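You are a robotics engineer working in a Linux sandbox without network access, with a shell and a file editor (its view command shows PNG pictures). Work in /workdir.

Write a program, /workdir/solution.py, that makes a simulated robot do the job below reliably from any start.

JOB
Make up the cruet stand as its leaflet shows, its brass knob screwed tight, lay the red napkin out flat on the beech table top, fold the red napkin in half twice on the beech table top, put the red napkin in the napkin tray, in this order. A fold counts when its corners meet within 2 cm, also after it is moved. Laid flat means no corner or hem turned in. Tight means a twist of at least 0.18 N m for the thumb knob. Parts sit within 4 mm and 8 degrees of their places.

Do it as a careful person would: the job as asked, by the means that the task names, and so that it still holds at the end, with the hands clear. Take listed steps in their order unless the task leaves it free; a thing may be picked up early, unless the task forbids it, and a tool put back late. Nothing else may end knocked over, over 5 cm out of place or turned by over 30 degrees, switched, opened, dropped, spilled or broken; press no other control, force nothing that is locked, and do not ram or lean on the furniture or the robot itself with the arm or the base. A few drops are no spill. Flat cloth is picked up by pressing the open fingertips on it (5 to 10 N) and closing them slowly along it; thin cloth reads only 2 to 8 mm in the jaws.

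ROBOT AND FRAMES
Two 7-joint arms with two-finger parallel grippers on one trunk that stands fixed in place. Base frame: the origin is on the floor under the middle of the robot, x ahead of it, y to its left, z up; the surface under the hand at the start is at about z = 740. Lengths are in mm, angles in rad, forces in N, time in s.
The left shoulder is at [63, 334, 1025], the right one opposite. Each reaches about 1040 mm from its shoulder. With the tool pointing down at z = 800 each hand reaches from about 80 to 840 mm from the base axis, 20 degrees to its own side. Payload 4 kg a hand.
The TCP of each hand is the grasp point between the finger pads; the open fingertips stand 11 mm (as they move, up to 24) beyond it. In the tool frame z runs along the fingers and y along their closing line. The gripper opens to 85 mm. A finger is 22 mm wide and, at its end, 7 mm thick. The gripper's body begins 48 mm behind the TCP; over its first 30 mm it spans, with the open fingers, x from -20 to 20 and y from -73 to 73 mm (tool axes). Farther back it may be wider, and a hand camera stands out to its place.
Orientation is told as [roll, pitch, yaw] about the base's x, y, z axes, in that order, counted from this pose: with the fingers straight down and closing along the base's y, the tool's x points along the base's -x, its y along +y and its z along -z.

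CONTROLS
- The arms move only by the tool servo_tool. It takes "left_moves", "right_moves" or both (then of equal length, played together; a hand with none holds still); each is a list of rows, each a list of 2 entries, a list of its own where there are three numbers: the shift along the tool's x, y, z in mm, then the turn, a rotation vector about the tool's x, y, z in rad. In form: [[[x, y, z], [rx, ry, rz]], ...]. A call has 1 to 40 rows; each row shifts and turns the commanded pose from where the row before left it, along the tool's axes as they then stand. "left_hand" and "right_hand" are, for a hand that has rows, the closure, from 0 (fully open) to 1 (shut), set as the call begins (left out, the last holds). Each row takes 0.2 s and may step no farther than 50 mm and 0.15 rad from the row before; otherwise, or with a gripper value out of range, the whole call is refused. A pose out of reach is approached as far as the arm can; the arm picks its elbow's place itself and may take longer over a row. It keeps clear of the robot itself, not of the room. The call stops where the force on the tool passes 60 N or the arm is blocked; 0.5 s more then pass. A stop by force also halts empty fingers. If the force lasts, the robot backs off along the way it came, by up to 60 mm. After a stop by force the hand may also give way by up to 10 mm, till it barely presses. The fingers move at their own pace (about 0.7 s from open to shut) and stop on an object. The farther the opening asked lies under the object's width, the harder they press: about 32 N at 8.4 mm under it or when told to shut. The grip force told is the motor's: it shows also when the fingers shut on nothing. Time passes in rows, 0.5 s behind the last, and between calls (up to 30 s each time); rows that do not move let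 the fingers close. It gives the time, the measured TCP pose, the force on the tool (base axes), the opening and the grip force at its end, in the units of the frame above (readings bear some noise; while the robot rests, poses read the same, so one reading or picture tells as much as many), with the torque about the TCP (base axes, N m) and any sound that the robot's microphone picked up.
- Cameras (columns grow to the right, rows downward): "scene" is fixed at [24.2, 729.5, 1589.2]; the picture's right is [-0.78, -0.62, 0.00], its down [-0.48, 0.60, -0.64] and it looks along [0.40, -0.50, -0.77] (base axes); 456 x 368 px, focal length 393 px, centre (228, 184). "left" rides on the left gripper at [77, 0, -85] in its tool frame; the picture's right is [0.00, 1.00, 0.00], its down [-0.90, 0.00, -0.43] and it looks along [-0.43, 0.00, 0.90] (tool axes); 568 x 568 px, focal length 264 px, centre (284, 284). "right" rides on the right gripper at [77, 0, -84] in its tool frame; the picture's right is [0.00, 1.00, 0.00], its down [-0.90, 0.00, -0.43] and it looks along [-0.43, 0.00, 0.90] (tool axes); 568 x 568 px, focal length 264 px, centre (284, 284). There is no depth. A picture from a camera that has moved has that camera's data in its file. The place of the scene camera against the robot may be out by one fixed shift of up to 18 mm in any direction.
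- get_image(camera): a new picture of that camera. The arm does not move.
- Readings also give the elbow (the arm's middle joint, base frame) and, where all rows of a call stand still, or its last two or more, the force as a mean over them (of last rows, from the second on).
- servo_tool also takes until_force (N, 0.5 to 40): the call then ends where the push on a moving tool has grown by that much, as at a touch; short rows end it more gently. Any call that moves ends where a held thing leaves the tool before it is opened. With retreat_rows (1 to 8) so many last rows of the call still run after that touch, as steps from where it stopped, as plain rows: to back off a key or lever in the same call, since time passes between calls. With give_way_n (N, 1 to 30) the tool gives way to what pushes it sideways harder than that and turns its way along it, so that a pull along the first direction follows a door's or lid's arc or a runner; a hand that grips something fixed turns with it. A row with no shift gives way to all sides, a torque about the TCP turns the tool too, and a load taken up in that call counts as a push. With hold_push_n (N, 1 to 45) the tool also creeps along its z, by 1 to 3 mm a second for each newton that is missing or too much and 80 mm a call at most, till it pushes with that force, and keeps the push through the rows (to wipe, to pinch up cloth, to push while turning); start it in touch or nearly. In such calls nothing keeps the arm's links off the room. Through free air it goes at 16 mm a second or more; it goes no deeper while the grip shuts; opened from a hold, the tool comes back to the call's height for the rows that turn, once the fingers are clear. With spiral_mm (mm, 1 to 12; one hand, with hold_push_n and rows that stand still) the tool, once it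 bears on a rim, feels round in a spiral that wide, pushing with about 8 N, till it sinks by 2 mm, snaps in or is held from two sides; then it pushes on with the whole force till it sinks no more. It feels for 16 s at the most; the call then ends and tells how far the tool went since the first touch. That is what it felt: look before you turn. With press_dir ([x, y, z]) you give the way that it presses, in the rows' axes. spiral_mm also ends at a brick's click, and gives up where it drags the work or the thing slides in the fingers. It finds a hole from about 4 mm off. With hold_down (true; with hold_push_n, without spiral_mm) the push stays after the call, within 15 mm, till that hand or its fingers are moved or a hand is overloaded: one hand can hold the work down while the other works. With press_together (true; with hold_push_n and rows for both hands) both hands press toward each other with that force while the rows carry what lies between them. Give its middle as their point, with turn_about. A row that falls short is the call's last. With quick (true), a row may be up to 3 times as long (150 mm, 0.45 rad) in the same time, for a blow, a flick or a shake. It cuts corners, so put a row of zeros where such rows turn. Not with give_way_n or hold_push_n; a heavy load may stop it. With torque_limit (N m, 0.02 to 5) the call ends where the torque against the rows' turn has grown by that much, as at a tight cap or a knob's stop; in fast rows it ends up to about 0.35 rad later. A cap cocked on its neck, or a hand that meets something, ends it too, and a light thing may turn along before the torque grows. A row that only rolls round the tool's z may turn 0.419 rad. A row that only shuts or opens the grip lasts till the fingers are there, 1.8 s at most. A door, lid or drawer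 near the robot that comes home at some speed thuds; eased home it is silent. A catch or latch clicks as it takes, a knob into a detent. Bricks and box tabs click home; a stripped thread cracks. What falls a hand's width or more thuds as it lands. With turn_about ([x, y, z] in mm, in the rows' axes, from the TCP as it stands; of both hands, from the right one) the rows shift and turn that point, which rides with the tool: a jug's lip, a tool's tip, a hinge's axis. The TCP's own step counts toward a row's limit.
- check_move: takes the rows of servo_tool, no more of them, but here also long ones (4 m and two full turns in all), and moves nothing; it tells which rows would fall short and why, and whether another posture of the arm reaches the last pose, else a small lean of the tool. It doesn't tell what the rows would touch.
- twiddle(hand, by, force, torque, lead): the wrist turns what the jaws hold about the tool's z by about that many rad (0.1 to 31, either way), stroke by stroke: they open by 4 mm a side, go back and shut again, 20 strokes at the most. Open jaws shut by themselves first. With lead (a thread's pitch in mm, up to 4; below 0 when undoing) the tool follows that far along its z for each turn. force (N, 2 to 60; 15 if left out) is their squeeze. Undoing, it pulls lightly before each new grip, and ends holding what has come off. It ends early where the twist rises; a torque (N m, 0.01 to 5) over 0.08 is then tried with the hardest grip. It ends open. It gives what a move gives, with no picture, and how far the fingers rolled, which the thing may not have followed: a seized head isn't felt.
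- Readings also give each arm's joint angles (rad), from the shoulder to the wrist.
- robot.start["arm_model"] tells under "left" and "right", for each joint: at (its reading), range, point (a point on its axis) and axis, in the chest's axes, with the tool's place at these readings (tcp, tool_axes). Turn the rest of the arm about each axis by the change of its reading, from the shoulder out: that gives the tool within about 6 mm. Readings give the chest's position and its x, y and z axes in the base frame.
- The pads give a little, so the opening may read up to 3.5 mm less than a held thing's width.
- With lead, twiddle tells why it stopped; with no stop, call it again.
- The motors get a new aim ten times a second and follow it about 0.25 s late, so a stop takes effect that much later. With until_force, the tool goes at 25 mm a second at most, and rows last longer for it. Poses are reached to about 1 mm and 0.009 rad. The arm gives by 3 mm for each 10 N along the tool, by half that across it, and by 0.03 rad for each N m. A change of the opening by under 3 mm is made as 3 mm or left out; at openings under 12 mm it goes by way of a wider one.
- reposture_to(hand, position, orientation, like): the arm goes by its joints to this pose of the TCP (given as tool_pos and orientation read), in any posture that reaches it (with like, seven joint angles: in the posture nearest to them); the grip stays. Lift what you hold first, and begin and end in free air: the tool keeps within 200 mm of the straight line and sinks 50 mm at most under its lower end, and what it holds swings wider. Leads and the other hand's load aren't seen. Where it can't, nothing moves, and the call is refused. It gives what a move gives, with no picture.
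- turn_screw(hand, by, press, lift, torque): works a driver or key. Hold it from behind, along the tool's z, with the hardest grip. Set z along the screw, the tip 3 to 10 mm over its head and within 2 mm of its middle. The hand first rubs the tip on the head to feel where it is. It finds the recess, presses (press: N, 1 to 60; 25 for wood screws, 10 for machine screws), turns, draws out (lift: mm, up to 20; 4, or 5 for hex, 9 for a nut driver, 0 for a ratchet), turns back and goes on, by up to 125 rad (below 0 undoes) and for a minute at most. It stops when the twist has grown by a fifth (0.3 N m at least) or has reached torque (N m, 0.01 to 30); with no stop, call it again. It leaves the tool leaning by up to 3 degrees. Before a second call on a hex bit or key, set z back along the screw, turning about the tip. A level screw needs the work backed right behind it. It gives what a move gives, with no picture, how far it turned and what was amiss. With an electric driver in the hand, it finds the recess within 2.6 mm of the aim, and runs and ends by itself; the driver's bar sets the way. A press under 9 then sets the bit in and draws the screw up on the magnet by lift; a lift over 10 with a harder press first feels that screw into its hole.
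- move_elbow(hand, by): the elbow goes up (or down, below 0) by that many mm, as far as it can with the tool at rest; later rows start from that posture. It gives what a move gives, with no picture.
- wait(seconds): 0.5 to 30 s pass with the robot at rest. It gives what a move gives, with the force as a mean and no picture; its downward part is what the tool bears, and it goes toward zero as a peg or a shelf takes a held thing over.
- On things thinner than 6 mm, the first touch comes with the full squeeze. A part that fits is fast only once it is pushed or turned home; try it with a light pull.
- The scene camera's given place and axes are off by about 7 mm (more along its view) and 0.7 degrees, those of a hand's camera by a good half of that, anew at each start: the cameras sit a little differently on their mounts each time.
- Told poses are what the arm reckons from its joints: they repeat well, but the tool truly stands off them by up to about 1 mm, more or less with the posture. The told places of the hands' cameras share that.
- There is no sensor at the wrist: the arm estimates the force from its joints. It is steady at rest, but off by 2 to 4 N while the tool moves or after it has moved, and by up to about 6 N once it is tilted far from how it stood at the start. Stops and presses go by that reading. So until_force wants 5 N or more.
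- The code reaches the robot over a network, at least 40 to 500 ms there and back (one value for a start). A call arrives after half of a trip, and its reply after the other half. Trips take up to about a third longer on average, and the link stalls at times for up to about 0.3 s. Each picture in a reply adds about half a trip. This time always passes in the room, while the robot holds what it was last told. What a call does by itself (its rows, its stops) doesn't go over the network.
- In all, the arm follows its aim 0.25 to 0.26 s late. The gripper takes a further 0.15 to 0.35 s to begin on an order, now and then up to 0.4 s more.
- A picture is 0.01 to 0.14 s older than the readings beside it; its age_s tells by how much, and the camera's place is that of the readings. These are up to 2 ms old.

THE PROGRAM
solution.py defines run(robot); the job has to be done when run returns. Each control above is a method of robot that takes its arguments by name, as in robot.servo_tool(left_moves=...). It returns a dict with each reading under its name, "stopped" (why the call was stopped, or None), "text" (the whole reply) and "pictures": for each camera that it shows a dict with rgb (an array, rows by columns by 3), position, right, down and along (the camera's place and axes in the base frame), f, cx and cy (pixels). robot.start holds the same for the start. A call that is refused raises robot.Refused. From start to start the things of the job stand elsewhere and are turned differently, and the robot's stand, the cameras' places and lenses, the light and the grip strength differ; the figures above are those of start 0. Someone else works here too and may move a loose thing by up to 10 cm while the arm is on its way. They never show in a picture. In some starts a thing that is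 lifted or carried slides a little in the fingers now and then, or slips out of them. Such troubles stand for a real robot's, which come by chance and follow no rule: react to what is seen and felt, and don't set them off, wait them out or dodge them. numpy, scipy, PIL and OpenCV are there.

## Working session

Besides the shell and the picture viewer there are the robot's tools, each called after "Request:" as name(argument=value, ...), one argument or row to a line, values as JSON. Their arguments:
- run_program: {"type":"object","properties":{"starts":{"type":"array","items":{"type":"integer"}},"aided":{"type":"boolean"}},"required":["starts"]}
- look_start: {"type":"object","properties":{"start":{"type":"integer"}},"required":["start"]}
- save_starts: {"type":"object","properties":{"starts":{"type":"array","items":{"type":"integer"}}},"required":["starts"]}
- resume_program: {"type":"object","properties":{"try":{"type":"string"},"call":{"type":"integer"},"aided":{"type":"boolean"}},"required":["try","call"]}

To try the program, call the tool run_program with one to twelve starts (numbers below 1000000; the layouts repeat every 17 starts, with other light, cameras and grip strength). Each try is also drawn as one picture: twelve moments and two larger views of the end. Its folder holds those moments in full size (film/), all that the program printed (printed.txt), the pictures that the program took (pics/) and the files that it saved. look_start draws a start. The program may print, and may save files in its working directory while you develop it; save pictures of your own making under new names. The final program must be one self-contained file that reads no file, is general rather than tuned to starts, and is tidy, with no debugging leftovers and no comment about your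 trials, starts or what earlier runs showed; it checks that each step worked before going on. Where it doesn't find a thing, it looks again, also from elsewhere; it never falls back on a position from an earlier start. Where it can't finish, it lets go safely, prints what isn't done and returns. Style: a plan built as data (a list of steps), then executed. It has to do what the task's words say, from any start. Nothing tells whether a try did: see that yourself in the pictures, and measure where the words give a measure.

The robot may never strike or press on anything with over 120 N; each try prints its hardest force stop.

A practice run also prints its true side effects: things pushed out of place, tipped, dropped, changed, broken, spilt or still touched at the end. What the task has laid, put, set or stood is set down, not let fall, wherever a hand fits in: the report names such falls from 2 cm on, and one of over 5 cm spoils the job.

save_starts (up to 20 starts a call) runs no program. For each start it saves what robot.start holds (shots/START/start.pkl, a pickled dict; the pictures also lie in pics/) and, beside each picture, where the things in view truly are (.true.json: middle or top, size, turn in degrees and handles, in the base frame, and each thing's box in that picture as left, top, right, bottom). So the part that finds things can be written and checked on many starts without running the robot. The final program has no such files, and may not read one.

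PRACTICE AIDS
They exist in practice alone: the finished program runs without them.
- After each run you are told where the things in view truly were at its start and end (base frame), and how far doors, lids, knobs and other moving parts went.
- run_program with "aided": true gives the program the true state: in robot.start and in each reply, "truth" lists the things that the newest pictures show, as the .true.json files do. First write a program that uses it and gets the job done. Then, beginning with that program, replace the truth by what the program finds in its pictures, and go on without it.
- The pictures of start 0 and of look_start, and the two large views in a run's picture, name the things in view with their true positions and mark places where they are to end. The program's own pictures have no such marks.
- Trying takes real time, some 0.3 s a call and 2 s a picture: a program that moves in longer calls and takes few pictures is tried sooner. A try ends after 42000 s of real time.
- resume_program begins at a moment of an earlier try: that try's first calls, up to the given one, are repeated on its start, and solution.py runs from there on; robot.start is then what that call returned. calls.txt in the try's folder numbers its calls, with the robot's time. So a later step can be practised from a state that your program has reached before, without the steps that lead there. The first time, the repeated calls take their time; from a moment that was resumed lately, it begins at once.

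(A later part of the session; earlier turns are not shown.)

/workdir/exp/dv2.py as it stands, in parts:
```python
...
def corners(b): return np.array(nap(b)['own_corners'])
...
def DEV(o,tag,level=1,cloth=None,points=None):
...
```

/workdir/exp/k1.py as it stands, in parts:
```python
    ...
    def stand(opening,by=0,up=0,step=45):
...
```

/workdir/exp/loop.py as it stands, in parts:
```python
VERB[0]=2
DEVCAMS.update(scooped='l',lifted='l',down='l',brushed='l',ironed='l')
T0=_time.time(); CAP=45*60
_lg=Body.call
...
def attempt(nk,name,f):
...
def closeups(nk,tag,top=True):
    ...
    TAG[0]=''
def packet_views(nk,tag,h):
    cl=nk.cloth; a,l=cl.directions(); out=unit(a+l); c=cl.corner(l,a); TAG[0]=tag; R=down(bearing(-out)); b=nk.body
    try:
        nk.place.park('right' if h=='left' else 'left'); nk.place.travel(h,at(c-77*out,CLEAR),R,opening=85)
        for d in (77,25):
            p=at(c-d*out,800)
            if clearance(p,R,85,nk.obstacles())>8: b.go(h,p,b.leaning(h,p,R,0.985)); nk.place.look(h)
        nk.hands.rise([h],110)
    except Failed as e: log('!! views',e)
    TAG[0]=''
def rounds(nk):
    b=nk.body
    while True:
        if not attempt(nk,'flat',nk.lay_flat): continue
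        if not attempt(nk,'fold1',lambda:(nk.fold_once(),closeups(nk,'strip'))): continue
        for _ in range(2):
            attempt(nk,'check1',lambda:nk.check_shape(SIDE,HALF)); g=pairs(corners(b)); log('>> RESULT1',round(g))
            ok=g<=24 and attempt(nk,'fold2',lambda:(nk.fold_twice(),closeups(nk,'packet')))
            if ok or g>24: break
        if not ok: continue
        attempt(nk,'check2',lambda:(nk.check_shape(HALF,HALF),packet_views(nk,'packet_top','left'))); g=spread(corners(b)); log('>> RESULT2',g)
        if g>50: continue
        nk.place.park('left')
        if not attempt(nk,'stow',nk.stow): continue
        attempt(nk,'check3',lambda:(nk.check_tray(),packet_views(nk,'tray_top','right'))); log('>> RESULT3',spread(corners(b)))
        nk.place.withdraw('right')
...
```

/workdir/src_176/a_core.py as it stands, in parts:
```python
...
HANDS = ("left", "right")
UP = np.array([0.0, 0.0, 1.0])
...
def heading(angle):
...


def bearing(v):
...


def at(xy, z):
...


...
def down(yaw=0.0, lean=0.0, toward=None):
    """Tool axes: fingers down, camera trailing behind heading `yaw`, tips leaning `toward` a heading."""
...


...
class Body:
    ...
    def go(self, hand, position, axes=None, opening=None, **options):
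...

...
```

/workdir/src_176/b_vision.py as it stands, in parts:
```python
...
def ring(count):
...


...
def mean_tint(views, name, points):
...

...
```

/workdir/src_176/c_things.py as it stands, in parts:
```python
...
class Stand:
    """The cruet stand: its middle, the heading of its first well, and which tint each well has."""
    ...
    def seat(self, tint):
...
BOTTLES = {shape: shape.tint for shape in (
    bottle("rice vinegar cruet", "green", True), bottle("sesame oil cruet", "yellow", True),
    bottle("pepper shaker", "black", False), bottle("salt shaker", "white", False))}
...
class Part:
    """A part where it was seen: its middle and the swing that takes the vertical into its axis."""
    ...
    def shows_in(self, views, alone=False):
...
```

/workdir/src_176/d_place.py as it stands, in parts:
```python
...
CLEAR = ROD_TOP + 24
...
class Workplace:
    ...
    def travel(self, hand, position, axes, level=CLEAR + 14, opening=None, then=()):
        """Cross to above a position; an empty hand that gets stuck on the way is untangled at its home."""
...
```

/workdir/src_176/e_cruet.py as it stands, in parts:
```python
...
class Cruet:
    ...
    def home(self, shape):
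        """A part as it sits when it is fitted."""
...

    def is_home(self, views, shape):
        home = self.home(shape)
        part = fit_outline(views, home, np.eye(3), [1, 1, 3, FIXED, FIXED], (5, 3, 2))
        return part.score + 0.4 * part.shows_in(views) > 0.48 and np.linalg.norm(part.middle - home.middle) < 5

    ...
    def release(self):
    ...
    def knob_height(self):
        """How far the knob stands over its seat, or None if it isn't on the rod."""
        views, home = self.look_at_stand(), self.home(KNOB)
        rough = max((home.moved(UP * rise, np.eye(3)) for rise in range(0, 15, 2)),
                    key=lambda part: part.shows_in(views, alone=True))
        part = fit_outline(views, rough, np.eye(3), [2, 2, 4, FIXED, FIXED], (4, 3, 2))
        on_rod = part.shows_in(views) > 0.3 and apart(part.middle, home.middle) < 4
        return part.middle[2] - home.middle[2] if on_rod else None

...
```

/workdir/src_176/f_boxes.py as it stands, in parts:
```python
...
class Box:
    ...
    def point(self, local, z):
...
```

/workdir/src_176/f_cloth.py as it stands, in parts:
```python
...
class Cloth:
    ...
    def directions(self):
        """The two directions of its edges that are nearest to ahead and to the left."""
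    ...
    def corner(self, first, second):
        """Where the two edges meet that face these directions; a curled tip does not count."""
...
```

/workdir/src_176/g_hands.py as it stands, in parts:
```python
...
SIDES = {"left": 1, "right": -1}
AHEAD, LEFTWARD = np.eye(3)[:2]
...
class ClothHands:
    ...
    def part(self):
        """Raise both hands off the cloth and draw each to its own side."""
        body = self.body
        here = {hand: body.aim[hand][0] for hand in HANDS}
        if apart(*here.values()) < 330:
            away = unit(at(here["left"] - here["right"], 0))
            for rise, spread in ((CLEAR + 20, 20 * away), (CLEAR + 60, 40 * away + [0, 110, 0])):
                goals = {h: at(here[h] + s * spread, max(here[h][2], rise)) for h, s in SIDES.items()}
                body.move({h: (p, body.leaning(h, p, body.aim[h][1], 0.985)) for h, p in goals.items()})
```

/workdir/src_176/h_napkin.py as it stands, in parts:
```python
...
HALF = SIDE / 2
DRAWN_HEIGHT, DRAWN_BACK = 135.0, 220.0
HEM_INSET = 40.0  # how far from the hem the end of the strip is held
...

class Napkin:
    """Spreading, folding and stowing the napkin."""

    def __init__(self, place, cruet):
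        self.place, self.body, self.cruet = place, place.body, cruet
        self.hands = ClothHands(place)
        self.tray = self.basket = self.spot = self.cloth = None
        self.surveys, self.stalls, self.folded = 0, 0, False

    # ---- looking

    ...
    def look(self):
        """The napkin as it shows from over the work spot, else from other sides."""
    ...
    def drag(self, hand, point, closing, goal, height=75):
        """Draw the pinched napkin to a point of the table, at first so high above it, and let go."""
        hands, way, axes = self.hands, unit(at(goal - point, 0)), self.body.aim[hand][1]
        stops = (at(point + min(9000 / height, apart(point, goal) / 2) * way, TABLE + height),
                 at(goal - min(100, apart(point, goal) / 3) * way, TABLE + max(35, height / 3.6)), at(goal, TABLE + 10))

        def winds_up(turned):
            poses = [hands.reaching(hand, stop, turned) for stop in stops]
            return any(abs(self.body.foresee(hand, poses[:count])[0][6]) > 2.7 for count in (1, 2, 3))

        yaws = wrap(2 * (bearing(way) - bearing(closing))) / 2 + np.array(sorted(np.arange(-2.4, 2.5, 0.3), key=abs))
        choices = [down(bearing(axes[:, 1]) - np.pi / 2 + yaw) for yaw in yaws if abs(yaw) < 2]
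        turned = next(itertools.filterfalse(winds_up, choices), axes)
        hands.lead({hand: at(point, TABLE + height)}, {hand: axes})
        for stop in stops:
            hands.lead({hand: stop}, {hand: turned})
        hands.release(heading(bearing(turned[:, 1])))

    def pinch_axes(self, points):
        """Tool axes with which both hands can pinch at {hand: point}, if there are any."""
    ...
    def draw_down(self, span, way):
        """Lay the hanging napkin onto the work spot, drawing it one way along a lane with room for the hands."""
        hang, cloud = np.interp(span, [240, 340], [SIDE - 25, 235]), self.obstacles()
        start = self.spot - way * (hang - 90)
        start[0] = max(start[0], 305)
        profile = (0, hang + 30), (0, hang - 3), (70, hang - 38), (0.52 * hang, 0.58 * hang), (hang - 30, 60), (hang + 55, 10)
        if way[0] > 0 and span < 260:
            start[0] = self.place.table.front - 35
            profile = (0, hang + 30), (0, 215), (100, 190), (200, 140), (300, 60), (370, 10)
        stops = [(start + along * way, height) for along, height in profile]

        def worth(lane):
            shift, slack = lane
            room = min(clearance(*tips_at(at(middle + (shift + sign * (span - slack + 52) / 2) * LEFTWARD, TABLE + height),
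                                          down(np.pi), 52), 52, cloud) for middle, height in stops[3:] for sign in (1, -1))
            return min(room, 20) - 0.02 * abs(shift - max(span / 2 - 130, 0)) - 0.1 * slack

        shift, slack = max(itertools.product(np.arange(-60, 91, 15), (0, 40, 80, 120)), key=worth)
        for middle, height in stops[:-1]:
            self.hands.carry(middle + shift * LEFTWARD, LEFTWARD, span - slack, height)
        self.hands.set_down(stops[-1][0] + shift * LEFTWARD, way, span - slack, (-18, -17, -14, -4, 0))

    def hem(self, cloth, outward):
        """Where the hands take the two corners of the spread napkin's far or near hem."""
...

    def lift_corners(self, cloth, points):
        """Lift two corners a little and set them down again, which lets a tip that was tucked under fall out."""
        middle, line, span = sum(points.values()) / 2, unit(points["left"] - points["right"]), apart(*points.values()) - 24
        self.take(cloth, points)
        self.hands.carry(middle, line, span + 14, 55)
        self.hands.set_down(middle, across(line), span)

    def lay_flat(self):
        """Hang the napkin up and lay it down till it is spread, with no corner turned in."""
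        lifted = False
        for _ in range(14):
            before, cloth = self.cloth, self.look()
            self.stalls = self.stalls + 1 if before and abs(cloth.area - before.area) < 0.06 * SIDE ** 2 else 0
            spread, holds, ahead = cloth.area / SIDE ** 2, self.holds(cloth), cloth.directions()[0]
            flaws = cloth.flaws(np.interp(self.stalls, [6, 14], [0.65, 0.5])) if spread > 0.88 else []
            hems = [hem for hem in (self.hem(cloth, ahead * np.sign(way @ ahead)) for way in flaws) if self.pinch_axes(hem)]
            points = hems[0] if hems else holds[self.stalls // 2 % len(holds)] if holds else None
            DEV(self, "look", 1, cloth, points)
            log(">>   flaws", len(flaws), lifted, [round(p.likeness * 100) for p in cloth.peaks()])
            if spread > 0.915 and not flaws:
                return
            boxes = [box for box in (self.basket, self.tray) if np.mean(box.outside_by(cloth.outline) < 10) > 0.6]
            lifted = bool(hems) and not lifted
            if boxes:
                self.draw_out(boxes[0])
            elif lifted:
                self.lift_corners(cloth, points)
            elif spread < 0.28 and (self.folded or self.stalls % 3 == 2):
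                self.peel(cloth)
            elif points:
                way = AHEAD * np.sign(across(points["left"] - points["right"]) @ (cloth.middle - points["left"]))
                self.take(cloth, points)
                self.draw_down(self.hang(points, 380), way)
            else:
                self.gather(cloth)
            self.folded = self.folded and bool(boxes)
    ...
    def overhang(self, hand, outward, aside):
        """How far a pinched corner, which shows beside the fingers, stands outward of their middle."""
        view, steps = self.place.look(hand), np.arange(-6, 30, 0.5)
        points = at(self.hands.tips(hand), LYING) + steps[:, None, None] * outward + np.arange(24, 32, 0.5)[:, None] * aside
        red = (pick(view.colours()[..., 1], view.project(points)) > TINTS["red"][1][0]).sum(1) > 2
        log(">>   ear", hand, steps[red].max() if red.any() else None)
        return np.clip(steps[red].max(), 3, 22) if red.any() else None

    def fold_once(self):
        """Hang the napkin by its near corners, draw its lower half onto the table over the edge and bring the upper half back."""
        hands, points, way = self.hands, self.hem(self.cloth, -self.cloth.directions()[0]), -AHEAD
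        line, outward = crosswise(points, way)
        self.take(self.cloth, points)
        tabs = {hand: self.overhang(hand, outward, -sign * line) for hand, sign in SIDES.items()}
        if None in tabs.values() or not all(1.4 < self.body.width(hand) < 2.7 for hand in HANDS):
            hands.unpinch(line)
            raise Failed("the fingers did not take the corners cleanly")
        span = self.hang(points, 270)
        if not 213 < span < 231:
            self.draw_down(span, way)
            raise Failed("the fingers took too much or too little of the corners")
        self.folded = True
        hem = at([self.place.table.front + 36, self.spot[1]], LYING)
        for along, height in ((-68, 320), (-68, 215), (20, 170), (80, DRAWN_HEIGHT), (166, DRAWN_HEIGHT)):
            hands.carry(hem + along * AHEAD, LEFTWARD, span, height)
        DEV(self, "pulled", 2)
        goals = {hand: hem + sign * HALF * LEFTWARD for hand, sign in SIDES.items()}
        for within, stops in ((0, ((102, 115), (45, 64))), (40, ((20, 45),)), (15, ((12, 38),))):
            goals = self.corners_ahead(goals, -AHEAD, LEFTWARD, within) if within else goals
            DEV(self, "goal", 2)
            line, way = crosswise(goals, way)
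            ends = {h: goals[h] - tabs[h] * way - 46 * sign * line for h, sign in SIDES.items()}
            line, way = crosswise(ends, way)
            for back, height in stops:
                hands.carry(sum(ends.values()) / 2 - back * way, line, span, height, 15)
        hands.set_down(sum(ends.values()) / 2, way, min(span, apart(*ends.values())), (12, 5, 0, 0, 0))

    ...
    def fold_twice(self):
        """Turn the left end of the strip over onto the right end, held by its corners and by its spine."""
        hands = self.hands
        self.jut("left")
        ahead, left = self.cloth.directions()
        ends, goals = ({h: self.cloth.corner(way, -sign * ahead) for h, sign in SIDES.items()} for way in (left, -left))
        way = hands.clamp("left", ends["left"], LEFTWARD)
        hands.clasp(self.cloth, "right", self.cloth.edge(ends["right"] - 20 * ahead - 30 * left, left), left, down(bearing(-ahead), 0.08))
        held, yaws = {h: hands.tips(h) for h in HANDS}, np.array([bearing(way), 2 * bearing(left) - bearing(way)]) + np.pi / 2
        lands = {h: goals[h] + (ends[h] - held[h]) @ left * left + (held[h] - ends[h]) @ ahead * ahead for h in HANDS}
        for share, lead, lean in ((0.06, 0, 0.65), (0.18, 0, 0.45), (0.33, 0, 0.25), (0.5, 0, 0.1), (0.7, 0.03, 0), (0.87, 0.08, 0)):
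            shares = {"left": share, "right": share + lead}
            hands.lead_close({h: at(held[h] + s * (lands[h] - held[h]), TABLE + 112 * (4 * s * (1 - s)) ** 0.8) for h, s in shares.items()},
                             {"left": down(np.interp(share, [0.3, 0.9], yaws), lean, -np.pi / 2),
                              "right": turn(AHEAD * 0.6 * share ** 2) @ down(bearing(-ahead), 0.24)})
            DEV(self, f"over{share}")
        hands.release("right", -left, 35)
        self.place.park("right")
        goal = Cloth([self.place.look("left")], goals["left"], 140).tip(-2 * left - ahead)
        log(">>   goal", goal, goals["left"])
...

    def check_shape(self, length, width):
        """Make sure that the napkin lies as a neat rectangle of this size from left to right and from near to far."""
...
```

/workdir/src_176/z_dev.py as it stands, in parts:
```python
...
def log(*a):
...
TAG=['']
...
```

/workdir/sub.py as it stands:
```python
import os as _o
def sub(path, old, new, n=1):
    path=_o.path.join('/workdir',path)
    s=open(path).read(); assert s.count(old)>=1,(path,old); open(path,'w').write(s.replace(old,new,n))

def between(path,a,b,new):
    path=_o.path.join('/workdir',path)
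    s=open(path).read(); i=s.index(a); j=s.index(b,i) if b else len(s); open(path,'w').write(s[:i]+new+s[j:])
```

```bash
cd /workdir && grep -h " ear " runs/17[0-3]_start91/log.txt; cat > /tmp/e.py <<'EOF'
exec(open('/workdir/sub.py').read())
H='src/h_napkin.py'; G='src/g_hands.py'; E='src/e_cruet.py'
sub(E,'''    def is_home(self''','''    def tell_wells_apart(self, views):
        """The stand may have turned along with the knob, so see anew which well is which."""
        def agreement(stand):
            return sum(Part(shape, stand.seat(tint) + UP * shape.height / 2).shows_in(views) if shape in self.fitted
                       else mean_tint(views, tint, stand.seat(tint) + 7 * ring(12)).mean() for shape, tint in BOTTLES.items())

        stands = [Stand(self.stand.middle, self.stand.angle + quarter * np.pi / 2, self.stand.tints) for quarter in range(4)]
        log(">>   wells", [round(agreement(stand), 1) for stand in stands])
        self.stand = max(stands, key=agreement)

    def is_home(self''')
sub(E,'''        rough = max((home.moved''','''        self.tell_wells_apart(views)
        rough = max((home.moved''')
between(H,'DRAWN_HEIGHT, DRAWN_BACK','\n\nclass Napkin','')
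sub(H,'(80, DRAWN_HEIGHT), (166, DRAWN_HEIGHT)','(80, 135), (166, 135)')
between(H,'''        if way[0] > 0 and span < 260:''','''        stops = [(start + along''','')
between(H,'''    def lift_corners''','''    def lay_flat''','')
sub(H,'''        lifted = False
''','')
between(H,'''            hems = [hem for''','''            DEV(self, "look"''','''            hems = [self.hem(cloth, way) for way in (ahead, -ahead) if spread > 0.88 and all(way @ flaw < 0 for flaw in flaws)]
            holds = [hem for hem in hems if self.pinch_axes(hem)] or holds
            points = holds[self.stalls // 2 % len(holds)] if holds else None
''')
sub(H,'len(flaws), lifted,','len(flaws),')
sub(H,'''            lifted = bool(hems) and not lifted
''','')
sub(H,'''            elif lifted:
                self.lift_corners(cloth, points)
''','')
sub(H,'return np.clip(steps[red].max(), 3, 22) if red.any() else None','return np.clip(steps[red].max(), 8, 18) if red.any() else 12')
sub(H,'if None in tabs.values() or not all','if not all')
sub(H,'hands.release(heading(bearing(turned[:, 1])))','hands.release(hand, heading(bearing(turned[:, 1])))')
sub(H,'+ (held[h] - ends[h]) @ ahead * ahead for h in HANDS}','+ ((held[h] - ends[h]) @ ahead + 9) * ahead for h in HANDS}')
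sub(G,'''                goals = {h: at(here[h] + s * spread, max(here[h][2], rise)) for h, s in SIDES.items()}''','''                goals = {h: at(here[h] + s * spread + inward, max(here[h][2], rise)) for h, s in SIDES.items()}''')
sub(G,'''            for rise, spread in ((CLEAR + 20''','''            inward = AHEAD * max(self.place.table.front + 170 - max(point[0] for point in here.values()), 0)
            for rise, spread in ((CLEAR + 20''')
L='exp/loop.py'
sub(L,"DEVCAMS.update(scooped='l',lifted='l',down='l',brushed='l',ironed='l')","DEVCAMS.update(clasped='r',landed='l'); _D=DEV\ndef DEV(o,tag,*a):\n    if tag not in('c72','c38','c16','goal','pulled','drag','releasedright','releasedleft','over0.06','over0.18','over0.33','over0.7','open'): _D(o,tag,*a)")
between(L,"def packet_views","def rounds",'''def packet_views(nk,tag,h):
    cl=nk.cloth; a,l=cl.directions(); c=cl.corner(-l,-a); TAG[0]=tag; R=down(np.pi); b=nk.body
    try:
        nk.place.travel(h,at(c+[-40,0,0],CLEAR),R,opening=85); b.go(h,at(c+[-40,0,0],825),R); nk.place.look(h)
        nk.hands.rise([h],90)
    except Failed as e: log('!! views',e)
    TAG[0]=''
''')
sub(L,"lambda:(nk.fold_once(),closeups(nk,'strip'))","nk.fold_once")
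sub(L,"lambda:(nk.fold_twice(),closeups(nk,'packet'))","nk.fold_twice")
sub(L,"lambda:(nk.check_shape(HALF,HALF),packet_views(nk,'packet_top','left'))","lambda:nk.check_shape(HALF,HALF)")
sub(L,"        if not attempt(nk,'flat',nk.lay_flat): continue","        if not attempt(nk,'flat',nk.lay_flat):\n            if corners(b)[:,2].max()<500: return\n            continue")
sub(L,"CAP=45*60","CAP=48*60")
EOF
python3 /tmp/e.py; S=0 ./mk.sh exp/dv2.py exp/loop.py; cat gl.sh
```

```text
>>   ear left -1.0
>>   ear right 0.0
>>   ear left 10.5
>>   ear right 13.0
>>   ear left 9.0
>>   ear right 13.5
#!/bin/bash
# gl.sh RUNPREFIX [pattern]: the marked lines of the logs
for d in /workdir/runs/$1*; do echo "## $(basename $d)"; grep -h "${2:-^>>\|^!!}" $d/log.txt | sed 's/, /,/g' | cut -c1-${3:-190}; done
```

Request:
run_program(
  starts=[103,104,105,106,107,108,109,110,111,114,115,118],
  aided=true,
)

```text
start 103: the program ran to its end; ended at 1296 s after 692 calls; force stops 0; side effects: tt napkin on the floor; picture: runs/177_start103/film.png
truly, at the start (base frame, mm): cruet stand middle [659.0, 187.0, 803.0], turned -142.0 degrees; handle post middle [492.0, 449.0, 796.0], turned -94.0 degrees; salt shaker middle [414.0, 209.0, 778.0], turned 176.0 degrees; pepper shaker middle [530.0, 344.0, 778.0], turned -1.0 degrees; sesame oil cruet middle [402.0, 363.0, 784.0], turned -102.0 degrees; rice vinegar cruet middle [408.0, 120.0, 784.0], turned 19.0 degrees; thumb knob middle [589.0, 456.0, 751.0], turned 153.0 degrees; red napkin middle [741.0, -239.0, 770.0], its own corners [[677.0, -126.0, 759.0], [661.0, -313.0, 756.0], [822.0, -345.0, 757.0], [815.0, -165.0, 757.0]], 33% lying open; beech table top top [698.0, 50.0, 740.0], turned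 -90.0 degrees; napkin tray top [508.0, -270.0, 745.0], turned -90.0 degrees; napkin tray middle [508.0, -270.0, 754.0], turned -90.0 degrees; peg board middle [462.0, 451.0, 755.0], turned -94.0 degrees; linen basket middle [740.0, -240.0, 758.0], turned -89.0 degrees
truly, at the end (base frame, mm): cruet stand middle [661.0, 445.0, 803.0], turned -140.0 degrees; handle post middle [662.0, 444.0, 810.0], turned -95.0 degrees; salt shaker middle [666.0, 500.0, 790.0], turned 74.0 degrees; pepper shaker middle [607.0, 449.0, 790.0], turned -6.0 degrees; sesame oil cruet middle [717.0, 440.0, 796.0], turned 88.0 degrees; rice vinegar cruet middle [657.0, 390.0, 796.0], turned 104.0 degrees; thumb knob middle [661.0, 445.0, 865.0], turned 134.0 degrees; red napkin middle [359.0, 75.0, 9.0], its own corners [[464.0, 9.0, 7.0], [419.0, 62.0, 39.0], [421.0, 88.0, 4.0], [435.0, 19.0, 1.0]], 26% lying open; beech table top top [698.0, 50.0, 740.0], turned -90.0 degrees; napkin tray top [511.0, -276.0, 745.0], turned -89.0 degrees; peg board middle [462.0, 451.0, 755.0], turned -94.0 degrees
Trouble with 'put the post over the rod': stopped in row 2 (left hand): the held thing left the tool; the commanded pose is now the measured one
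All steps are done.
Trouble with 'fold2': the left hand cannot reach [406. -81. 785.]
Trouble with 'check1': the corners of the napkin do not meet
Trouble with 'check2': the corners of the napkin do not meet
Trouble with 'stow': the napkin was not found
Trouble with 'flat': the napkin was not found

start 104: the program ran to its end; ended at 638 s after 238 calls; force stops 0; side effects: none; picture: runs/177_start104/film.png
truly, at the start (base frame, mm): cruet stand middle [568.0, 281.0, 803.0], turned -31.0 degrees; handle post middle [463.0, 506.0, 796.0], turned -82.0 degrees; salt shaker middle [351.0, 174.0, 778.0], turned -4.0 degrees; pepper shaker middle [368.0, 572.0, 778.0], turned -167.0 degrees; sesame oil cruet middle [409.0, 251.0, 784.0], turned 179.0 degrees; rice vinegar cruet middle [576.0, 489.0, 784.0], turned 133.0 degrees; thumb knob middle [425.0, 579.0, 751.0], turned -160.0 degrees; red napkin middle [774.0, -151.0, 770.0], its own corners [[703.0, -42.0, 759.0], [700.0, -229.0, 756.0], [863.0, -250.0, 757.0], [843.0, -71.0, 757.0]], 32% lying open; beech table top top [648.0, 100.0, 740.0], turned -90.0 degrees; napkin tray top [458.0, -220.0, 745.0], turned -90.0 degrees; napkin tray middle [458.0, -220.0, 754.0], turned -90.0 degrees; peg board middle [434.0, 502.0, 755.0], turned -82.0 degrees; leaflet middle [861.0, 324.0, 873.0], turned -87.0 degrees; linen basket middle [773.0, -152.0, 758.0], turned -85.0 degrees
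truly, at the end (base frame, mm): cruet stand middle [568.0, 282.0, 803.0], turned -31.0 degrees; handle post middle [568.0, 282.0, 810.0], turned -83.0 degrees; salt shaker middle [351.0, 174.0, 778.0], turned -4.0 degrees; pepper shaker middle [368.0, 572.0, 778.0], turned -167.0 degrees; sesame oil cruet middle [409.0, 251.0, 784.0], turned 179.0 degrees; rice vinegar cruet middle [620.0, 295.0, 796.0], turned -54.0 degrees; thumb knob middle [568.0, 282.0, 865.0], turned -174.0 degrees; red napkin middle [774.0, -151.0, 770.0], its own corners [[703.0, -42.0, 759.0], [700.0, -229.0, 756.0], [863.0, -250.0, 757.0], [843.0, -71.0, 757.0]], 32% lying open; beech table top top [648.0, 100.0, 740.0], turned -90.0 degrees; napkin tray top [458.0, -220.0, 745.0], turned -90.0 degrees; peg board middle [433.0, 502.0, 755.0], turned -82.0 degrees; leaflet middle [861.0, 324.0, 873.0], turned -87.0 degrees; splash collar middle [423.0, -515.0, 753.0], turned -90.0 degrees; napkin tray middle [458.0, -220.0, 754.0], turned -90.0 degrees; pot ring middle [413.0, -680.0, 747.0], turned -90.0 degrees; enamel pot middle [598.0, -635.0, 781.0], turned -90.0 degrees
Trouble with 'put the rice vinegar cruet in its well': the rice vinegar cruet does not sit in its place
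Trouble with 'put the rice vinegar cruet in its well': the rice vinegar cruet does not sit in its place
Trouble with 'put the rice vinegar cruet in its well': the rice vinegar cruet does not sit in its place
Not done: put the rice vinegar cruet in its well; put the sesame oil cruet in its well; put the pepper shaker in its well; put the salt shaker in its well; make room on the beech top; make sure the knob is tight; check the cruet stand; find the tray and the basket

start 105: the program ran to its end; ended at 1615 s after 774 calls; force stops 0; side effects: tt napkin is still touched; picture: runs/177_start105/film.png
truly, at the start (base frame, mm): cruet stand middle [580.0, 233.0, 803.0], turned 65.0 degrees; handle post middle [446.0, 401.0, 796.0], turned -91.0 degrees; salt shaker middle [618.0, 411.0, 778.0], turned 162.0 degrees; pepper shaker middle [351.0, 205.0, 778.0], turned 147.0 degrees; sesame oil cruet middle [357.0, 575.0, 784.0], turned 18.0 degrees; rice vinegar cruet middle [540.0, 532.0, 784.0], turned 27.0 degrees; thumb knob middle [414.0, 284.0, 751.0], turned 123.0 degrees; red napkin middle [733.0, -199.0, 770.0], its own corners [[739.0, -69.0, 759.0], [627.0, -219.0, 756.0], [747.0, -331.0, 757.0], [835.0, -175.0, 757.0]], 32% lying open; beech table top top [598.0, 100.0, 740.0], turned -90.0 degrees; napkin tray top [408.0, -220.0, 745.0], turned -90.0 degrees; napkin tray middle [408.0, -220.0, 754.0], turned -90.0 degrees; peg board middle [416.0, 402.0, 755.0], turned -91.0 degrees; linen basket middle [732.0, -199.0, 758.0], turned -121.0 degrees; leaflet middle [807.0, 312.0, 873.0], turned -86.0 degrees
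truly, at the end (base frame, mm): cruet stand middle [581.0, 496.0, 803.0], turned 65.0 degrees; handle post middle [581.0, 495.0, 810.0], turned -99.0 degrees; salt shaker middle [599.0, 443.0, 790.0], turned -85.0 degrees; pepper shaker middle [634.0, 514.0, 790.0], turned -18.0 degrees; sesame oil cruet middle [529.0, 477.0, 796.0], turned 78.0 degrees; rice vinegar cruet middle [562.0, 547.0, 796.0], turned -48.0 degrees; thumb knob middle [581.0, 496.0, 865.0], turned 106.0 degrees; red napkin middle [385.0, 103.0, 755.0], its own corners [[506.0, 93.0, 741.0], [332.0, -86.0, 794.0], [484.0, 64.0, 741.0], [376.0, 259.0, 777.0]], 37% lying open; beech table top top [598.0, 100.0, 740.0], turned -90.0 degrees; peg board middle [416.0, 402.0, 755.0], turned -91.0 degrees; napkin tray middle [416.0, -260.0, 754.0], turned -84.0 degrees; linen basket middle [731.0, -198.0, 758.0], turned -120.0 degrees; splash collar middle [373.0, -515.0, 753.0], turned -90.0 degrees; leaflet middle [807.0, 312.0, 873.0], turned -86.0 degrees
All steps are done.
Trouble with 'fold2': the left hand cannot reach [233. 285. 834.]
Trouble with 'fold2': the left hand cannot reach [235. 286. 834.]
Trouble with 'flat': the napkin is not in the left hand

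start 106: the program ran to its end; ended at 1584 s after 712 calls; force stops 0; side effects: none; picture: runs/177_start106/film.png
truly, at the start (base frame, mm): cruet stand middle [565.0, 253.0, 803.0], turned -69.0 degrees; handle post middle [418.0, 491.0, 796.0], turned -93.0 degrees; salt shaker middle [400.0, 207.0, 778.0], turned 45.0 degrees; pepper shaker middle [279.0, 488.0, 778.0], turned 118.0 degrees; sesame oil cruet middle [468.0, 397.0, 784.0], turned -160.0 degrees; rice vinegar cruet middle [373.0, 306.0, 784.0], turned 91.0 degrees; thumb knob middle [345.0, 537.0, 756.0], turned 165.0 degrees; red napkin middle [661.0, -243.0, 770.0], its own corners [[610.0, -124.0, 759.0], [573.0, -307.0, 756.0], [730.0, -357.0, 757.0], [742.0, -178.0, 757.0]], 32% lying open; beech table top top [598.0, 50.0, 740.0], turned -90.0 degrees; napkin tray top [408.0, -270.0, 745.0], turned -90.0 degrees; napkin tray middle [408.0, -270.0, 754.0], turned -90.0 degrees; leaflet middle [800.0, 292.0, 873.0], turned -86.0 degrees; peg board middle [389.0, 492.0, 755.0], turned -93.0 degrees; linen basket middle [659.0, -244.0, 758.0], turned -95.0 degrees
truly, at the end (base frame, mm): cruet stand middle [561.0, 444.0, 803.0], turned -62.0 degrees; handle post middle [560.0, 443.0, 810.0], turned -76.0 degrees; salt shaker middle [507.0, 459.0, 790.0], turned 37.0 degrees; pepper shaker middle [545.0, 390.0, 790.0], turned -152.0 degrees; sesame oil cruet middle [576.0, 497.0, 796.0], turned 94.0 degrees; rice vinegar cruet middle [614.0, 428.0, 796.0], turned -112.0 degrees; thumb knob middle [561.0, 444.0, 865.0], turned 166.0 degrees; red napkin middle [508.0, 62.0, 742.0], its own corners [[668.0, 227.0, 741.0], [400.0, 174.0, 741.0], [354.0, -95.0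, 741.0], [668.0, -88.0, 742.0]], 98% lying open; beech table top top [598.0, 50.0, 740.0], turned -90.0 degrees; napkin tray top [408.0, -270.0, 745.0], turned -90.0 degrees; leaflet middle [800.0, 292.0, 873.0], turned -86.0 degrees; linen basket middle [663.0, -276.0, 758.0], turned -92.0 degrees; napkin tray middle [408.0, -270.0, 754.0], turned -90.0 degrees; peg board middle [389.0, 492.0, 755.0], turned -93.0 degrees
All steps are done.

start 107: the program ran to its end; ended at 1550 s after 746 calls; force stops 1, the hardest at 60 N; side effects: none; picture: runs/177_start107/film.png
truly, at the start (base frame, mm): cruet stand middle [660.0, 368.0, 803.0], turned 120.0 degrees; handle post middle [409.0, 408.0, 796.0], turned -94.0 degrees; salt shaker middle [703.0, 171.0, 778.0], turned -126.0 degrees; pepper shaker middle [574.0, 91.0, 778.0], turned 171.0 degrees; sesame oil cruet middle [377.0, 173.0, 784.0], turned -54.0 degrees; rice vinegar cruet middle [369.0, 282.0, 784.0], turned -117.0 degrees; thumb knob middle [306.0, 410.0, 751.0], turned -31.0 degrees; red napkin middle [753.0, -267.0, 770.0], its own corners [[737.0, -138.0, 759.0], [651.0, -304.0, 756.0], [788.0, -395.0, 757.0], [850.0, -227.0, 757.0]], 32% lying open; beech table top top [648.0, 0.0, 740.0], turned -90.0 degrees; napkin tray top [458.0, -320.0, 745.0], turned -90.0 degrees; peg board middle [379.0, 410.0, 755.0], turned -94.0 degrees; napkin tray middle [458.0, -320.0, 754.0], turned -90.0 degrees; leaflet middle [885.0, 261.0, 873.0], turned -90.0 degrees
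truly, at the end (base frame, mm): cruet stand middle [659.0, 369.0, 803.0], turned 118.0 degrees; handle post middle [659.0, 370.0, 810.0], turned -86.0 degrees; salt shaker middle [713.0, 352.0, 790.0], turned 16.0 degrees; pepper shaker middle [676.0, 422.0, 790.0], turned 66.0 degrees; sesame oil cruet middle [642.0, 315.0, 796.0], turned 13.0 degrees; rice vinegar cruet middle [605.0, 386.0, 796.0], turned -109.0 degrees; thumb knob middle [659.0, 369.0, 865.0], turned -50.0 degrees; red napkin middle [568.0, -20.0, 745.0], its own corners [[567.0, 196.0, 745.0], [462.0, -20.0, 742.0], [641.0, -217.0, 741.0], [444.0, -41.0, 750.0]], 46% lying open; beech table top top [648.0, 0.0, 740.0], turned -90.0 degrees; napkin tray top [458.0, -320.0, 745.0], turned -90.0 degrees; linen basket middle [747.0, -262.0, 758.0], turned -113.0 degrees; napkin tray middle [458.0, -320.0, 754.0], turned -90.0 degrees; leaflet middle [885.0, 261.0, 873.0], turned -90.0 degrees; peg board middle [379.0, 410.0, 755.0], turned -94.0 degrees
All steps are done.
Trouble with 'flat': stopped in row 1 (right hand): the force on the tool passed its limit at 60 N (the readings are from after the stop); the commanded pose is now the measured one
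Trouble with 'fold1': the fingers took too much or too little of the corners
Trouble with 'fold2': the right hand cannot reach [410. 250. 904.]
Trouble while letting go: the left hand cannot reach [309. 381. 950.]
Trouble with 'fold2': the right hand cannot reach [412. 251. 904.]
Trouble while letting go: the left hand cannot reach [308. 378. 950.]

start 108: the program ran to its end; ended at 1601 s after 899 calls; force stops 0; side effects: none; picture: runs/177_start108/film.png
truly, at the start (base frame, mm): cruet stand middle [614.0, 238.0, 803.0], turned -89.0 degrees; handle post middle [415.0, 352.0, 796.0], turned -95.0 degrees; salt shaker middle [335.0, 126.0, 778.0], turned -148.0 degrees; pepper shaker middle [453.0, 258.0, 778.0], turned 80.0 degrees; sesame oil cruet middle [471.0, 168.0, 784.0], turned 32.0 degrees; rice vinegar cruet middle [530.0, 38.0, 784.0], turned -152.0 degrees; thumb knob middle [401.0, 398.0, 751.0], turned -5.0 degrees; red napkin middle [812.0, -315.0, 770.0], its own corners [[823.0, -185.0, 759.0], [705.0, -331.0, 756.0], [821.0, -448.0, 757.0], [915.0, -295.0, 757.0]], 32% lying open; beech table top top [648.0, -50.0, 740.0], turned -90.0 degrees; napkin tray top [458.0, -370.0, 745.0], turned -90.0 degrees; peg board middle [385.0, 355.0, 755.0], turned -95.0 degrees; napkin tray middle [458.0, -370.0, 754.0], turned -90.0 degrees; leaflet middle [868.0, 215.0, 873.0], turned -89.0 degrees
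truly, at the end (base frame, mm): cruet stand middle [614.0, 338.0, 803.0], turned -80.0 degrees; handle post middle [614.0, 338.0, 810.0], turned -75.0 degrees; salt shaker middle [568.0, 369.0, 790.0], turned 144.0 degrees; pepper shaker middle [582.0, 292.0, 790.0], turned 140.0 degrees; sesame oil cruet middle [645.0, 384.0, 796.0], turned -95.0 degrees; rice vinegar cruet middle [659.0, 306.0, 796.0], turned -17.0 degrees; thumb knob middle [614.0, 338.0, 865.0], turned 84.0 degrees; red napkin middle [397.0, 74.0, 743.0], its own corners [[332.0, -93.0, 741.0], [325.0, 228.0, 741.0], [303.0, 225.0, 741.0], [335.0, -86.0, 744.0]], 53% lying open; beech table top top [648.0, -50.0, 740.0], turned -90.0 degrees; napkin tray top [458.0, -370.0, 745.0], turned -90.0 degrees; peg board middle [385.0, 355.0, 755.0], turned -95.0 degrees; napkin tray middle [458.0, -370.0, 754.0], turned -90.0 degrees; splash collar middle [423.0, -665.0, 753.0], turned -90.0 degrees
All steps are done.
Trouble with 'fold1': the fingers did not take the corners cleanly
Trouble with 'fold2': the corner does not jut over the table's edge
Trouble with 'fold2': the corner does not jut over the table's edge
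Trouble with 'fold2': the corner does not jut over the table's edge

start 109: the program ran to its end; ended at 1556 s after 799 calls; force stops 0; side effects: tt napkin is still touched; picture: runs/177_start109/film.png
truly, at the start (base frame, mm): cruet stand middle [691.0, 426.0, 803.0], turned -15.0 degrees; handle post middle [480.0, 469.0, 796.0], turned -109.0 degrees; salt shaker middle [400.0, 250.0, 778.0], turned -143.0 degrees; pepper shaker middle [570.0, 485.0, 778.0], turned -13.0 degrees; sesame oil cruet middle [482.0, 147.0, 784.0], turned 74.0 degrees; rice vinegar cruet middle [404.0, 377.0, 784.0], turned 89.0 degrees; thumb knob middle [642.0, 244.0, 751.0], turned -66.0 degrees; red napkin middle [789.0, -300.0, 770.0], its own corners [[721.0, -189.0, 759.0], [712.0, -376.0, 756.0], [875.0, -402.0, 757.0], [860.0, -223.0, 757.0]], 32% lying open; beech table top top [698.0, 50.0, 740.0], turned -90.0 degrees; napkin tray top [508.0, -270.0, 745.0], turned -90.0 degrees; napkin tray middle [508.0, -270.0, 754.0], turned -90.0 degrees; peg board middle [451.0, 479.0, 755.0], turned -109.0 degrees
truly, at the end (base frame, mm): cruet stand middle [691.0, 426.0, 803.0], turned -15.0 degrees; handle post middle [691.0, 426.0, 810.0], turned -102.0 degrees; salt shaker middle [643.0, 399.0, 790.0], turned -121.0 degrees; pepper shaker middle [719.0, 377.0, 790.0], turned 107.0 degrees; sesame oil cruet middle [664.0, 475.0, 796.0], turned 14.0 degrees; rice vinegar cruet middle [739.0, 453.0, 796.0], turned -45.0 degrees; thumb knob middle [691.0, 426.0, 865.0], turned -46.0 degrees; red napkin middle [498.0, 68.0, 779.0], its own corners [[388.0, 226.0, 753.0], [486.0, 168.0, 842.0], [488.0, -50.0, 841.0], [408.0, -82.0, 755.0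]], 50% lying open; beech table top top [698.0, 50.0, 740.0], turned -90.0 degrees; napkin tray top [508.0, -270.0, 745.0], turned -90.0 degrees; napkin tray middle [508.0, -270.0, 754.0], turned -90.0 degrees; peg board middle [451.0, 479.0, 755.0], turned -109.0 degrees; linen basket middle [786.0, -301.0, 758.0], turned -86.0 degrees; leaflet middle [914.0, 211.0, 873.0], turned -85.0 degrees
All steps are done.

start 110: the program ran to its end; ended at 1664 s after 823 calls; force stops 0; side effects: tt napkin is still touched; picture: runs/177_start110/film.png
truly, at the start (base frame, mm): cruet stand middle [722.0, 333.0, 803.0], turned 86.0 degrees; handle post middle [576.0, 414.0, 796.0], turned -94.0 degrees; salt shaker middle [560.0, 324.0, 778.0], turned 139.0 degrees; pepper shaker middle [465.0, 137.0, 778.0], turned -166.0 degrees; sesame oil cruet middle [462.0, 338.0, 784.0], turned 166.0 degrees; rice vinegar cruet middle [605.0, 94.0, 784.0], turned 30.0 degrees; thumb knob middle [544.0, 172.0, 751.0], turned 118.0 degrees; red napkin middle [842.0, -280.0, 770.0], its own corners [[729.0, -217.0, 759.0], [812.0, -384.0, 756.0], [966.0, -328.0, 757.0], [867.0, -178.0, 757.0]], 32% lying open; beech table top top [748.0, 0.0, 740.0], turned -90.0 degrees; napkin tray top [558.0, -320.0, 745.0], turned -90.0 degrees; peg board middle [546.0, 416.0, 755.0], turned -94.0 degrees; napkin tray middle [558.0, -320.0, 754.0], turned -90.0 degrees
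truly, at the end (base frame, mm): cruet stand middle [726.0, 389.0, 803.0], turned 88.0 degrees; handle post middle [727.0, 388.0, 810.0], turned -90.0 degrees; salt shaker middle [763.0, 349.0, 790.0], turned -78.0 degrees; pepper shaker middle [766.0, 426.0, 790.0], turned 53.0 degrees; sesame oil cruet middle [685.0, 351.0, 796.0], turned -133.0 degrees; rice vinegar cruet middle [689.0, 429.0, 796.0], turned -21.0 degrees; thumb knob middle [726.0, 389.0, 865.0], turned 132.0 degrees; red napkin middle [517.0, 59.0, 748.0], its own corners [[472.0, 162.0, 757.0], [453.0, -53.0, 745.0], [465.0, -55.0, 744.0], [478.0, 190.0, 758.0]], 42% lying open; beech table top top [748.0, 0.0, 740.0], turned -90.0 degrees; napkin tray top [558.0, -320.0, 745.0], turned -90.0 degrees; peg board middle [546.0, 416.0, 755.0], turned -94.0 degrees; napkin tray middle [558.0, -320.0, 754.0], turned -90.0 degrees
All steps are done.
Trouble with 'flat': the napkin is not in the left hand
Trouble with 'fold1': the fingers took too much or too little of the corners
Trouble with 'fold2': the corner does not jut over the table's edge
Trouble with 'fold2': the corner does not jut over the table's edge

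start 111: the program ran to its end; ended at 1590 s after 709 calls; force stops 0; side effects: tt napkin is still touched; picture: runs/177_start111/film.png
truly, at the start (base frame, mm): cruet stand middle [713.0, 286.0, 803.0], turned -107.0 degrees; handle post middle [474.0, 369.0, 796.0], turned -90.0 degrees; salt shaker middle [661.0, 56.0, 778.0], turned -145.0 degrees; pepper shaker middle [393.0, 155.0, 778.0], turned 102.0 degrees; sesame oil cruet middle [511.0, 15.0, 784.0], turned -92.0 degrees; rice vinegar cruet middle [544.0, 281.0, 784.0], turned -110.0 degrees; thumb knob middle [389.0, 411.0, 756.0], turned -48.0 degrees; red napkin middle [860.0, -357.0, 770.0], its own corners [[746.0, -296.0, 759.0], [832.0, -462.0, 756.0], [985.0, -403.0, 757.0], [883.0, -255.0, 757.0]], 32% lying open; beech table top top [698.0, -50.0, 740.0], turned -90.0 degrees; napkin tray top [508.0, -370.0, 745.0], turned -90.0 degrees; napkin tray middle [508.0, -370.0, 754.0], turned -90.0 degrees; peg board middle [444.0, 369.0, 755.0], turned -90.0 degrees
truly, at the end (base frame, mm): cruet stand middle [712.0, 341.0, 803.0], turned -117.0 degrees; handle post middle [712.0, 340.0, 810.0], turned -100.0 degrees; salt shaker middle [695.0, 394.0, 790.0], turned 144.0 degrees; pepper shaker middle [658.0, 325.0, 790.0], turned 122.0 degrees; sesame oil cruet middle [764.0, 358.0, 796.0], turned 108.0 degrees; rice vinegar cruet middle [728.0, 289.0, 796.0], turned 0.0 degrees; thumb knob middle [712.0, 341.0, 865.0], turned -47.0 degrees; red napkin middle [400.0, 8.0, 740.0], its own corners [[387.0, 163.0, 741.0], [401.0, 145.0, 764.0], [326.0, -113.0, 690.0], [351.0, -59.0, 668.0]], 38% lying open; beech table top top [698.0, -50.0, 740.0], turned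 -90.0 degrees; peg board middle [444.0, 369.0, 755.0], turned -90.0 degrees; napkin tray middle [508.0, -370.0, 754.0], turned -90.0 degrees
All steps are done.

start 114: the program ran to its end; ended at 1108 s after 562 calls; force stops 0; side effects: tt napkin on the floor; picture: runs/177_start114/film.png
truly, at the start (base frame, mm): cruet stand middle [590.0, 251.0, 803.0], turned -155.0 degrees; handle post middle [467.0, 420.0, 796.0], turned -74.0 degrees; salt shaker middle [394.0, 246.0, 778.0], turned 158.0 degrees; pepper shaker middle [336.0, 480.0, 778.0], turned 87.0 degrees; sesame oil cruet middle [319.0, 317.0, 784.0], turned 26.0 degrees; rice vinegar cruet middle [383.0, 64.0, 784.0], turned -24.0 degrees; thumb knob middle [335.0, 191.0, 751.0], turned 137.0 degrees; red napkin middle [719.0, -308.0, 770.0], its own corners [[713.0, -179.0, 759.0], [615.0, -338.0, 756.0], [746.0, -439.0, 757.0], [819.0, -275.0, 757.0]], 32% lying open; beech table top top [598.0, 0.0, 740.0], turned -90.0 degrees; napkin tray top [408.0, -320.0, 745.0], turned -90.0 degrees; napkin tray middle [408.0, -320.0, 754.0], turned -90.0 degrees; peg board middle [438.0, 412.0, 755.0], turned -74.0 degrees
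truly, at the end (base frame, mm): cruet stand middle [605.0, 374.0, 803.0], turned -144.0 degrees; handle post middle [605.0, 373.0, 810.0], turned -80.0 degrees; salt shaker middle [614.0, 429.0, 790.0], turned 57.0 degrees; pepper shaker middle [549.0, 382.0, 790.0], turned 70.0 degrees; sesame oil cruet middle [660.0, 366.0, 796.0], turned -177.0 degrees; rice vinegar cruet middle [597.0, 319.0, 796.0], turned 55.0 degrees; red napkin middle [268.0, 161.0, 20.0], its own corners [[352.0, 172.0, 9.0], [249.0, 67.0, 2.0], [309.0, 98.0, 27.0], [335.0, 165.0, 1.0]], 18% lying open; beech table top top [598.0, 0.0, 740.0], turned -90.0 degrees; napkin tray top [408.0, -320.0, 745.0], turned -90.0 degrees; peg board middle [438.0, 412.0, 755.0], turned -74.0 degrees
All steps are done.
Trouble with 'fold2': the left hand cannot reach [244. 304. 834.]
Trouble with 'check1': the corners of the napkin do not meet
Trouble with 'fold2': the corner does not jut over the table's edge
Trouble with 'flat': the napkin was not found

start 115: the program ran to its end; ended at 1703 s after 728 calls; force stops 0; side effects: none; picture: runs/177_start115/film.png
truly, at the start (base frame, mm): cruet stand middle [671.0, 417.0, 803.0], turned 101.0 degrees; handle post middle [466.0, 494.0, 796.0], turned -102.0 degrees; salt shaker middle [585.0, 541.0, 778.0], turned -48.0 degrees; pepper shaker middle [565.0, 174.0, 778.0], turned 53.0 degrees; sesame oil cruet middle [415.0, 179.0, 784.0], turned 151.0 degrees; rice vinegar cruet middle [404.0, 423.0, 784.0], turned 0.0 degrees; thumb knob middle [404.0, 589.0, 751.0], turned 107.0 degrees; red napkin middle [766.0, -114.0, 770.0], its own corners [[735.0, 12.0, 759.0], [669.0, -163.0, 756.0], [816.0, -238.0, 757.0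], [857.0, -63.0, 757.0]], 32% lying open; beech table top top [698.0, 100.0, 740.0], turned -90.0 degrees; napkin tray top [508.0, -220.0, 745.0], turned -90.0 degrees; napkin tray middle [508.0, -220.0, 754.0], turned -90.0 degrees; peg board middle [436.0, 500.0, 755.0], turned -102.0 degrees; linen basket middle [764.0, -115.0, 758.0], turned -104.0 degrees
truly, at the end (base frame, mm): cruet stand middle [672.0, 495.0, 803.0], turned 100.0 degrees; handle post middle [672.0, 495.0, 810.0], turned -30.0 degrees; salt shaker middle [717.0, 463.0, 790.0], turned 94.0 degrees; pepper shaker middle [703.0, 542.0, 790.0], turned -73.0 degrees; sesame oil cruet middle [640.0, 450.0, 796.0], turned -149.0 degrees; rice vinegar cruet middle [626.0, 527.0, 796.0], turned -30.0 degrees; thumb knob middle [672.0, 495.0, 865.0], turned 156.0 degrees; red napkin middle [613.0, 192.0, 743.0], its own corners [[536.0, 350.0, 741.0], [558.0, 41.0, 741.0], [570.0, 22.0, 741.0], [510.0, 328.0, 741.0]], 52% lying open; beech table top top [698.0, 100.0, 740.0], turned -90.0 degrees; napkin tray top [508.0, -220.0, 745.0], turned -90.0 degrees; peg board middle [437.0, 500.0, 755.0], turned -102.0 degrees; linen basket middle [764.0, -115.0, 758.0], turned -104.0 degrees; napkin tray middle [508.0, -220.0, 754.0], turned -90.0 degrees; leaflet middle [921.0, 282.0, 873.0], turned -86.0 degrees
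All steps are done.
Trouble with 'fold2': the right hand cannot reach [433. 380. 773.]
Trouble with 'fold2': the corner does not jut over the table's edge

start 118: the program ran to its end; ended at 1487 s after 794 calls; force stops 0; side effects: tt napkin is still touched; picture: runs/177_start118/film.png
truly, at the start (base frame, mm): cruet stand middle [702.0, 249.0, 803.0], turned -81.0 degrees; handle post middle [561.0, 331.0, 796.0], turned -88.0 degrees; salt shaker middle [431.0, 137.0, 778.0], turned -94.0 degrees; pepper shaker middle [549.0, 237.0, 778.0], turned -71.0 degrees; sesame oil cruet middle [449.0, 38.0, 784.0], turned 39.0 degrees; rice vinegar cruet middle [577.0, 98.0, 784.0], turned 77.0 degrees; thumb knob middle [634.0, 85.0, 751.0], turned -90.0 degrees; red napkin middle [793.0, -384.0, 770.0], its own corners [[738.0, -266.0, 759.0], [707.0, -451.0, 756.0], [866.0, -495.0, 757.0], [872.0, -315.0, 757.0]], 31% lying open; beech table top top [748.0, -100.0, 740.0], turned -90.0 degrees; napkin tray top [558.0, -420.0, 745.0], turned -90.0 degrees; napkin tray middle [558.0, -420.0, 754.0], turned -90.0 degrees; peg board middle [531.0, 330.0, 755.0], turned -88.0 degrees; linen basket middle [791.0, -385.0, 758.0], turned -93.0 degrees
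truly, at the end (base frame, mm): cruet stand middle [708.0, 295.0, 803.0], turned -81.0 degrees; pepper shaker middle [675.0, 250.0, 790.0], turned -27.0 degrees; red napkin middle [560.0, -28.0, 744.0], its own corners [[631.0, -173.0, 759.0], [667.0, 47.0, 741.0], [460.0, 148.0, 741.0], [409.0, -135.0, 741.0]], 80% lying open; beech table top top [748.0, -100.0, 740.0], turned -90.0 degrees; napkin tray top [558.0, -420.0, 745.0], turned -90.0 degrees; peg board middle [530.0, 330.0, 755.0], turned -88.0 degrees; linen basket middle [791.0, -385.0, 758.0], turned -93.0 degrees; napkin tray middle [558.0, -420.0, 754.0], turned -90.0 degrees; leaflet middle [945.0, 17.0, 873.0], turned -82.0 degrees
All steps are done.
```

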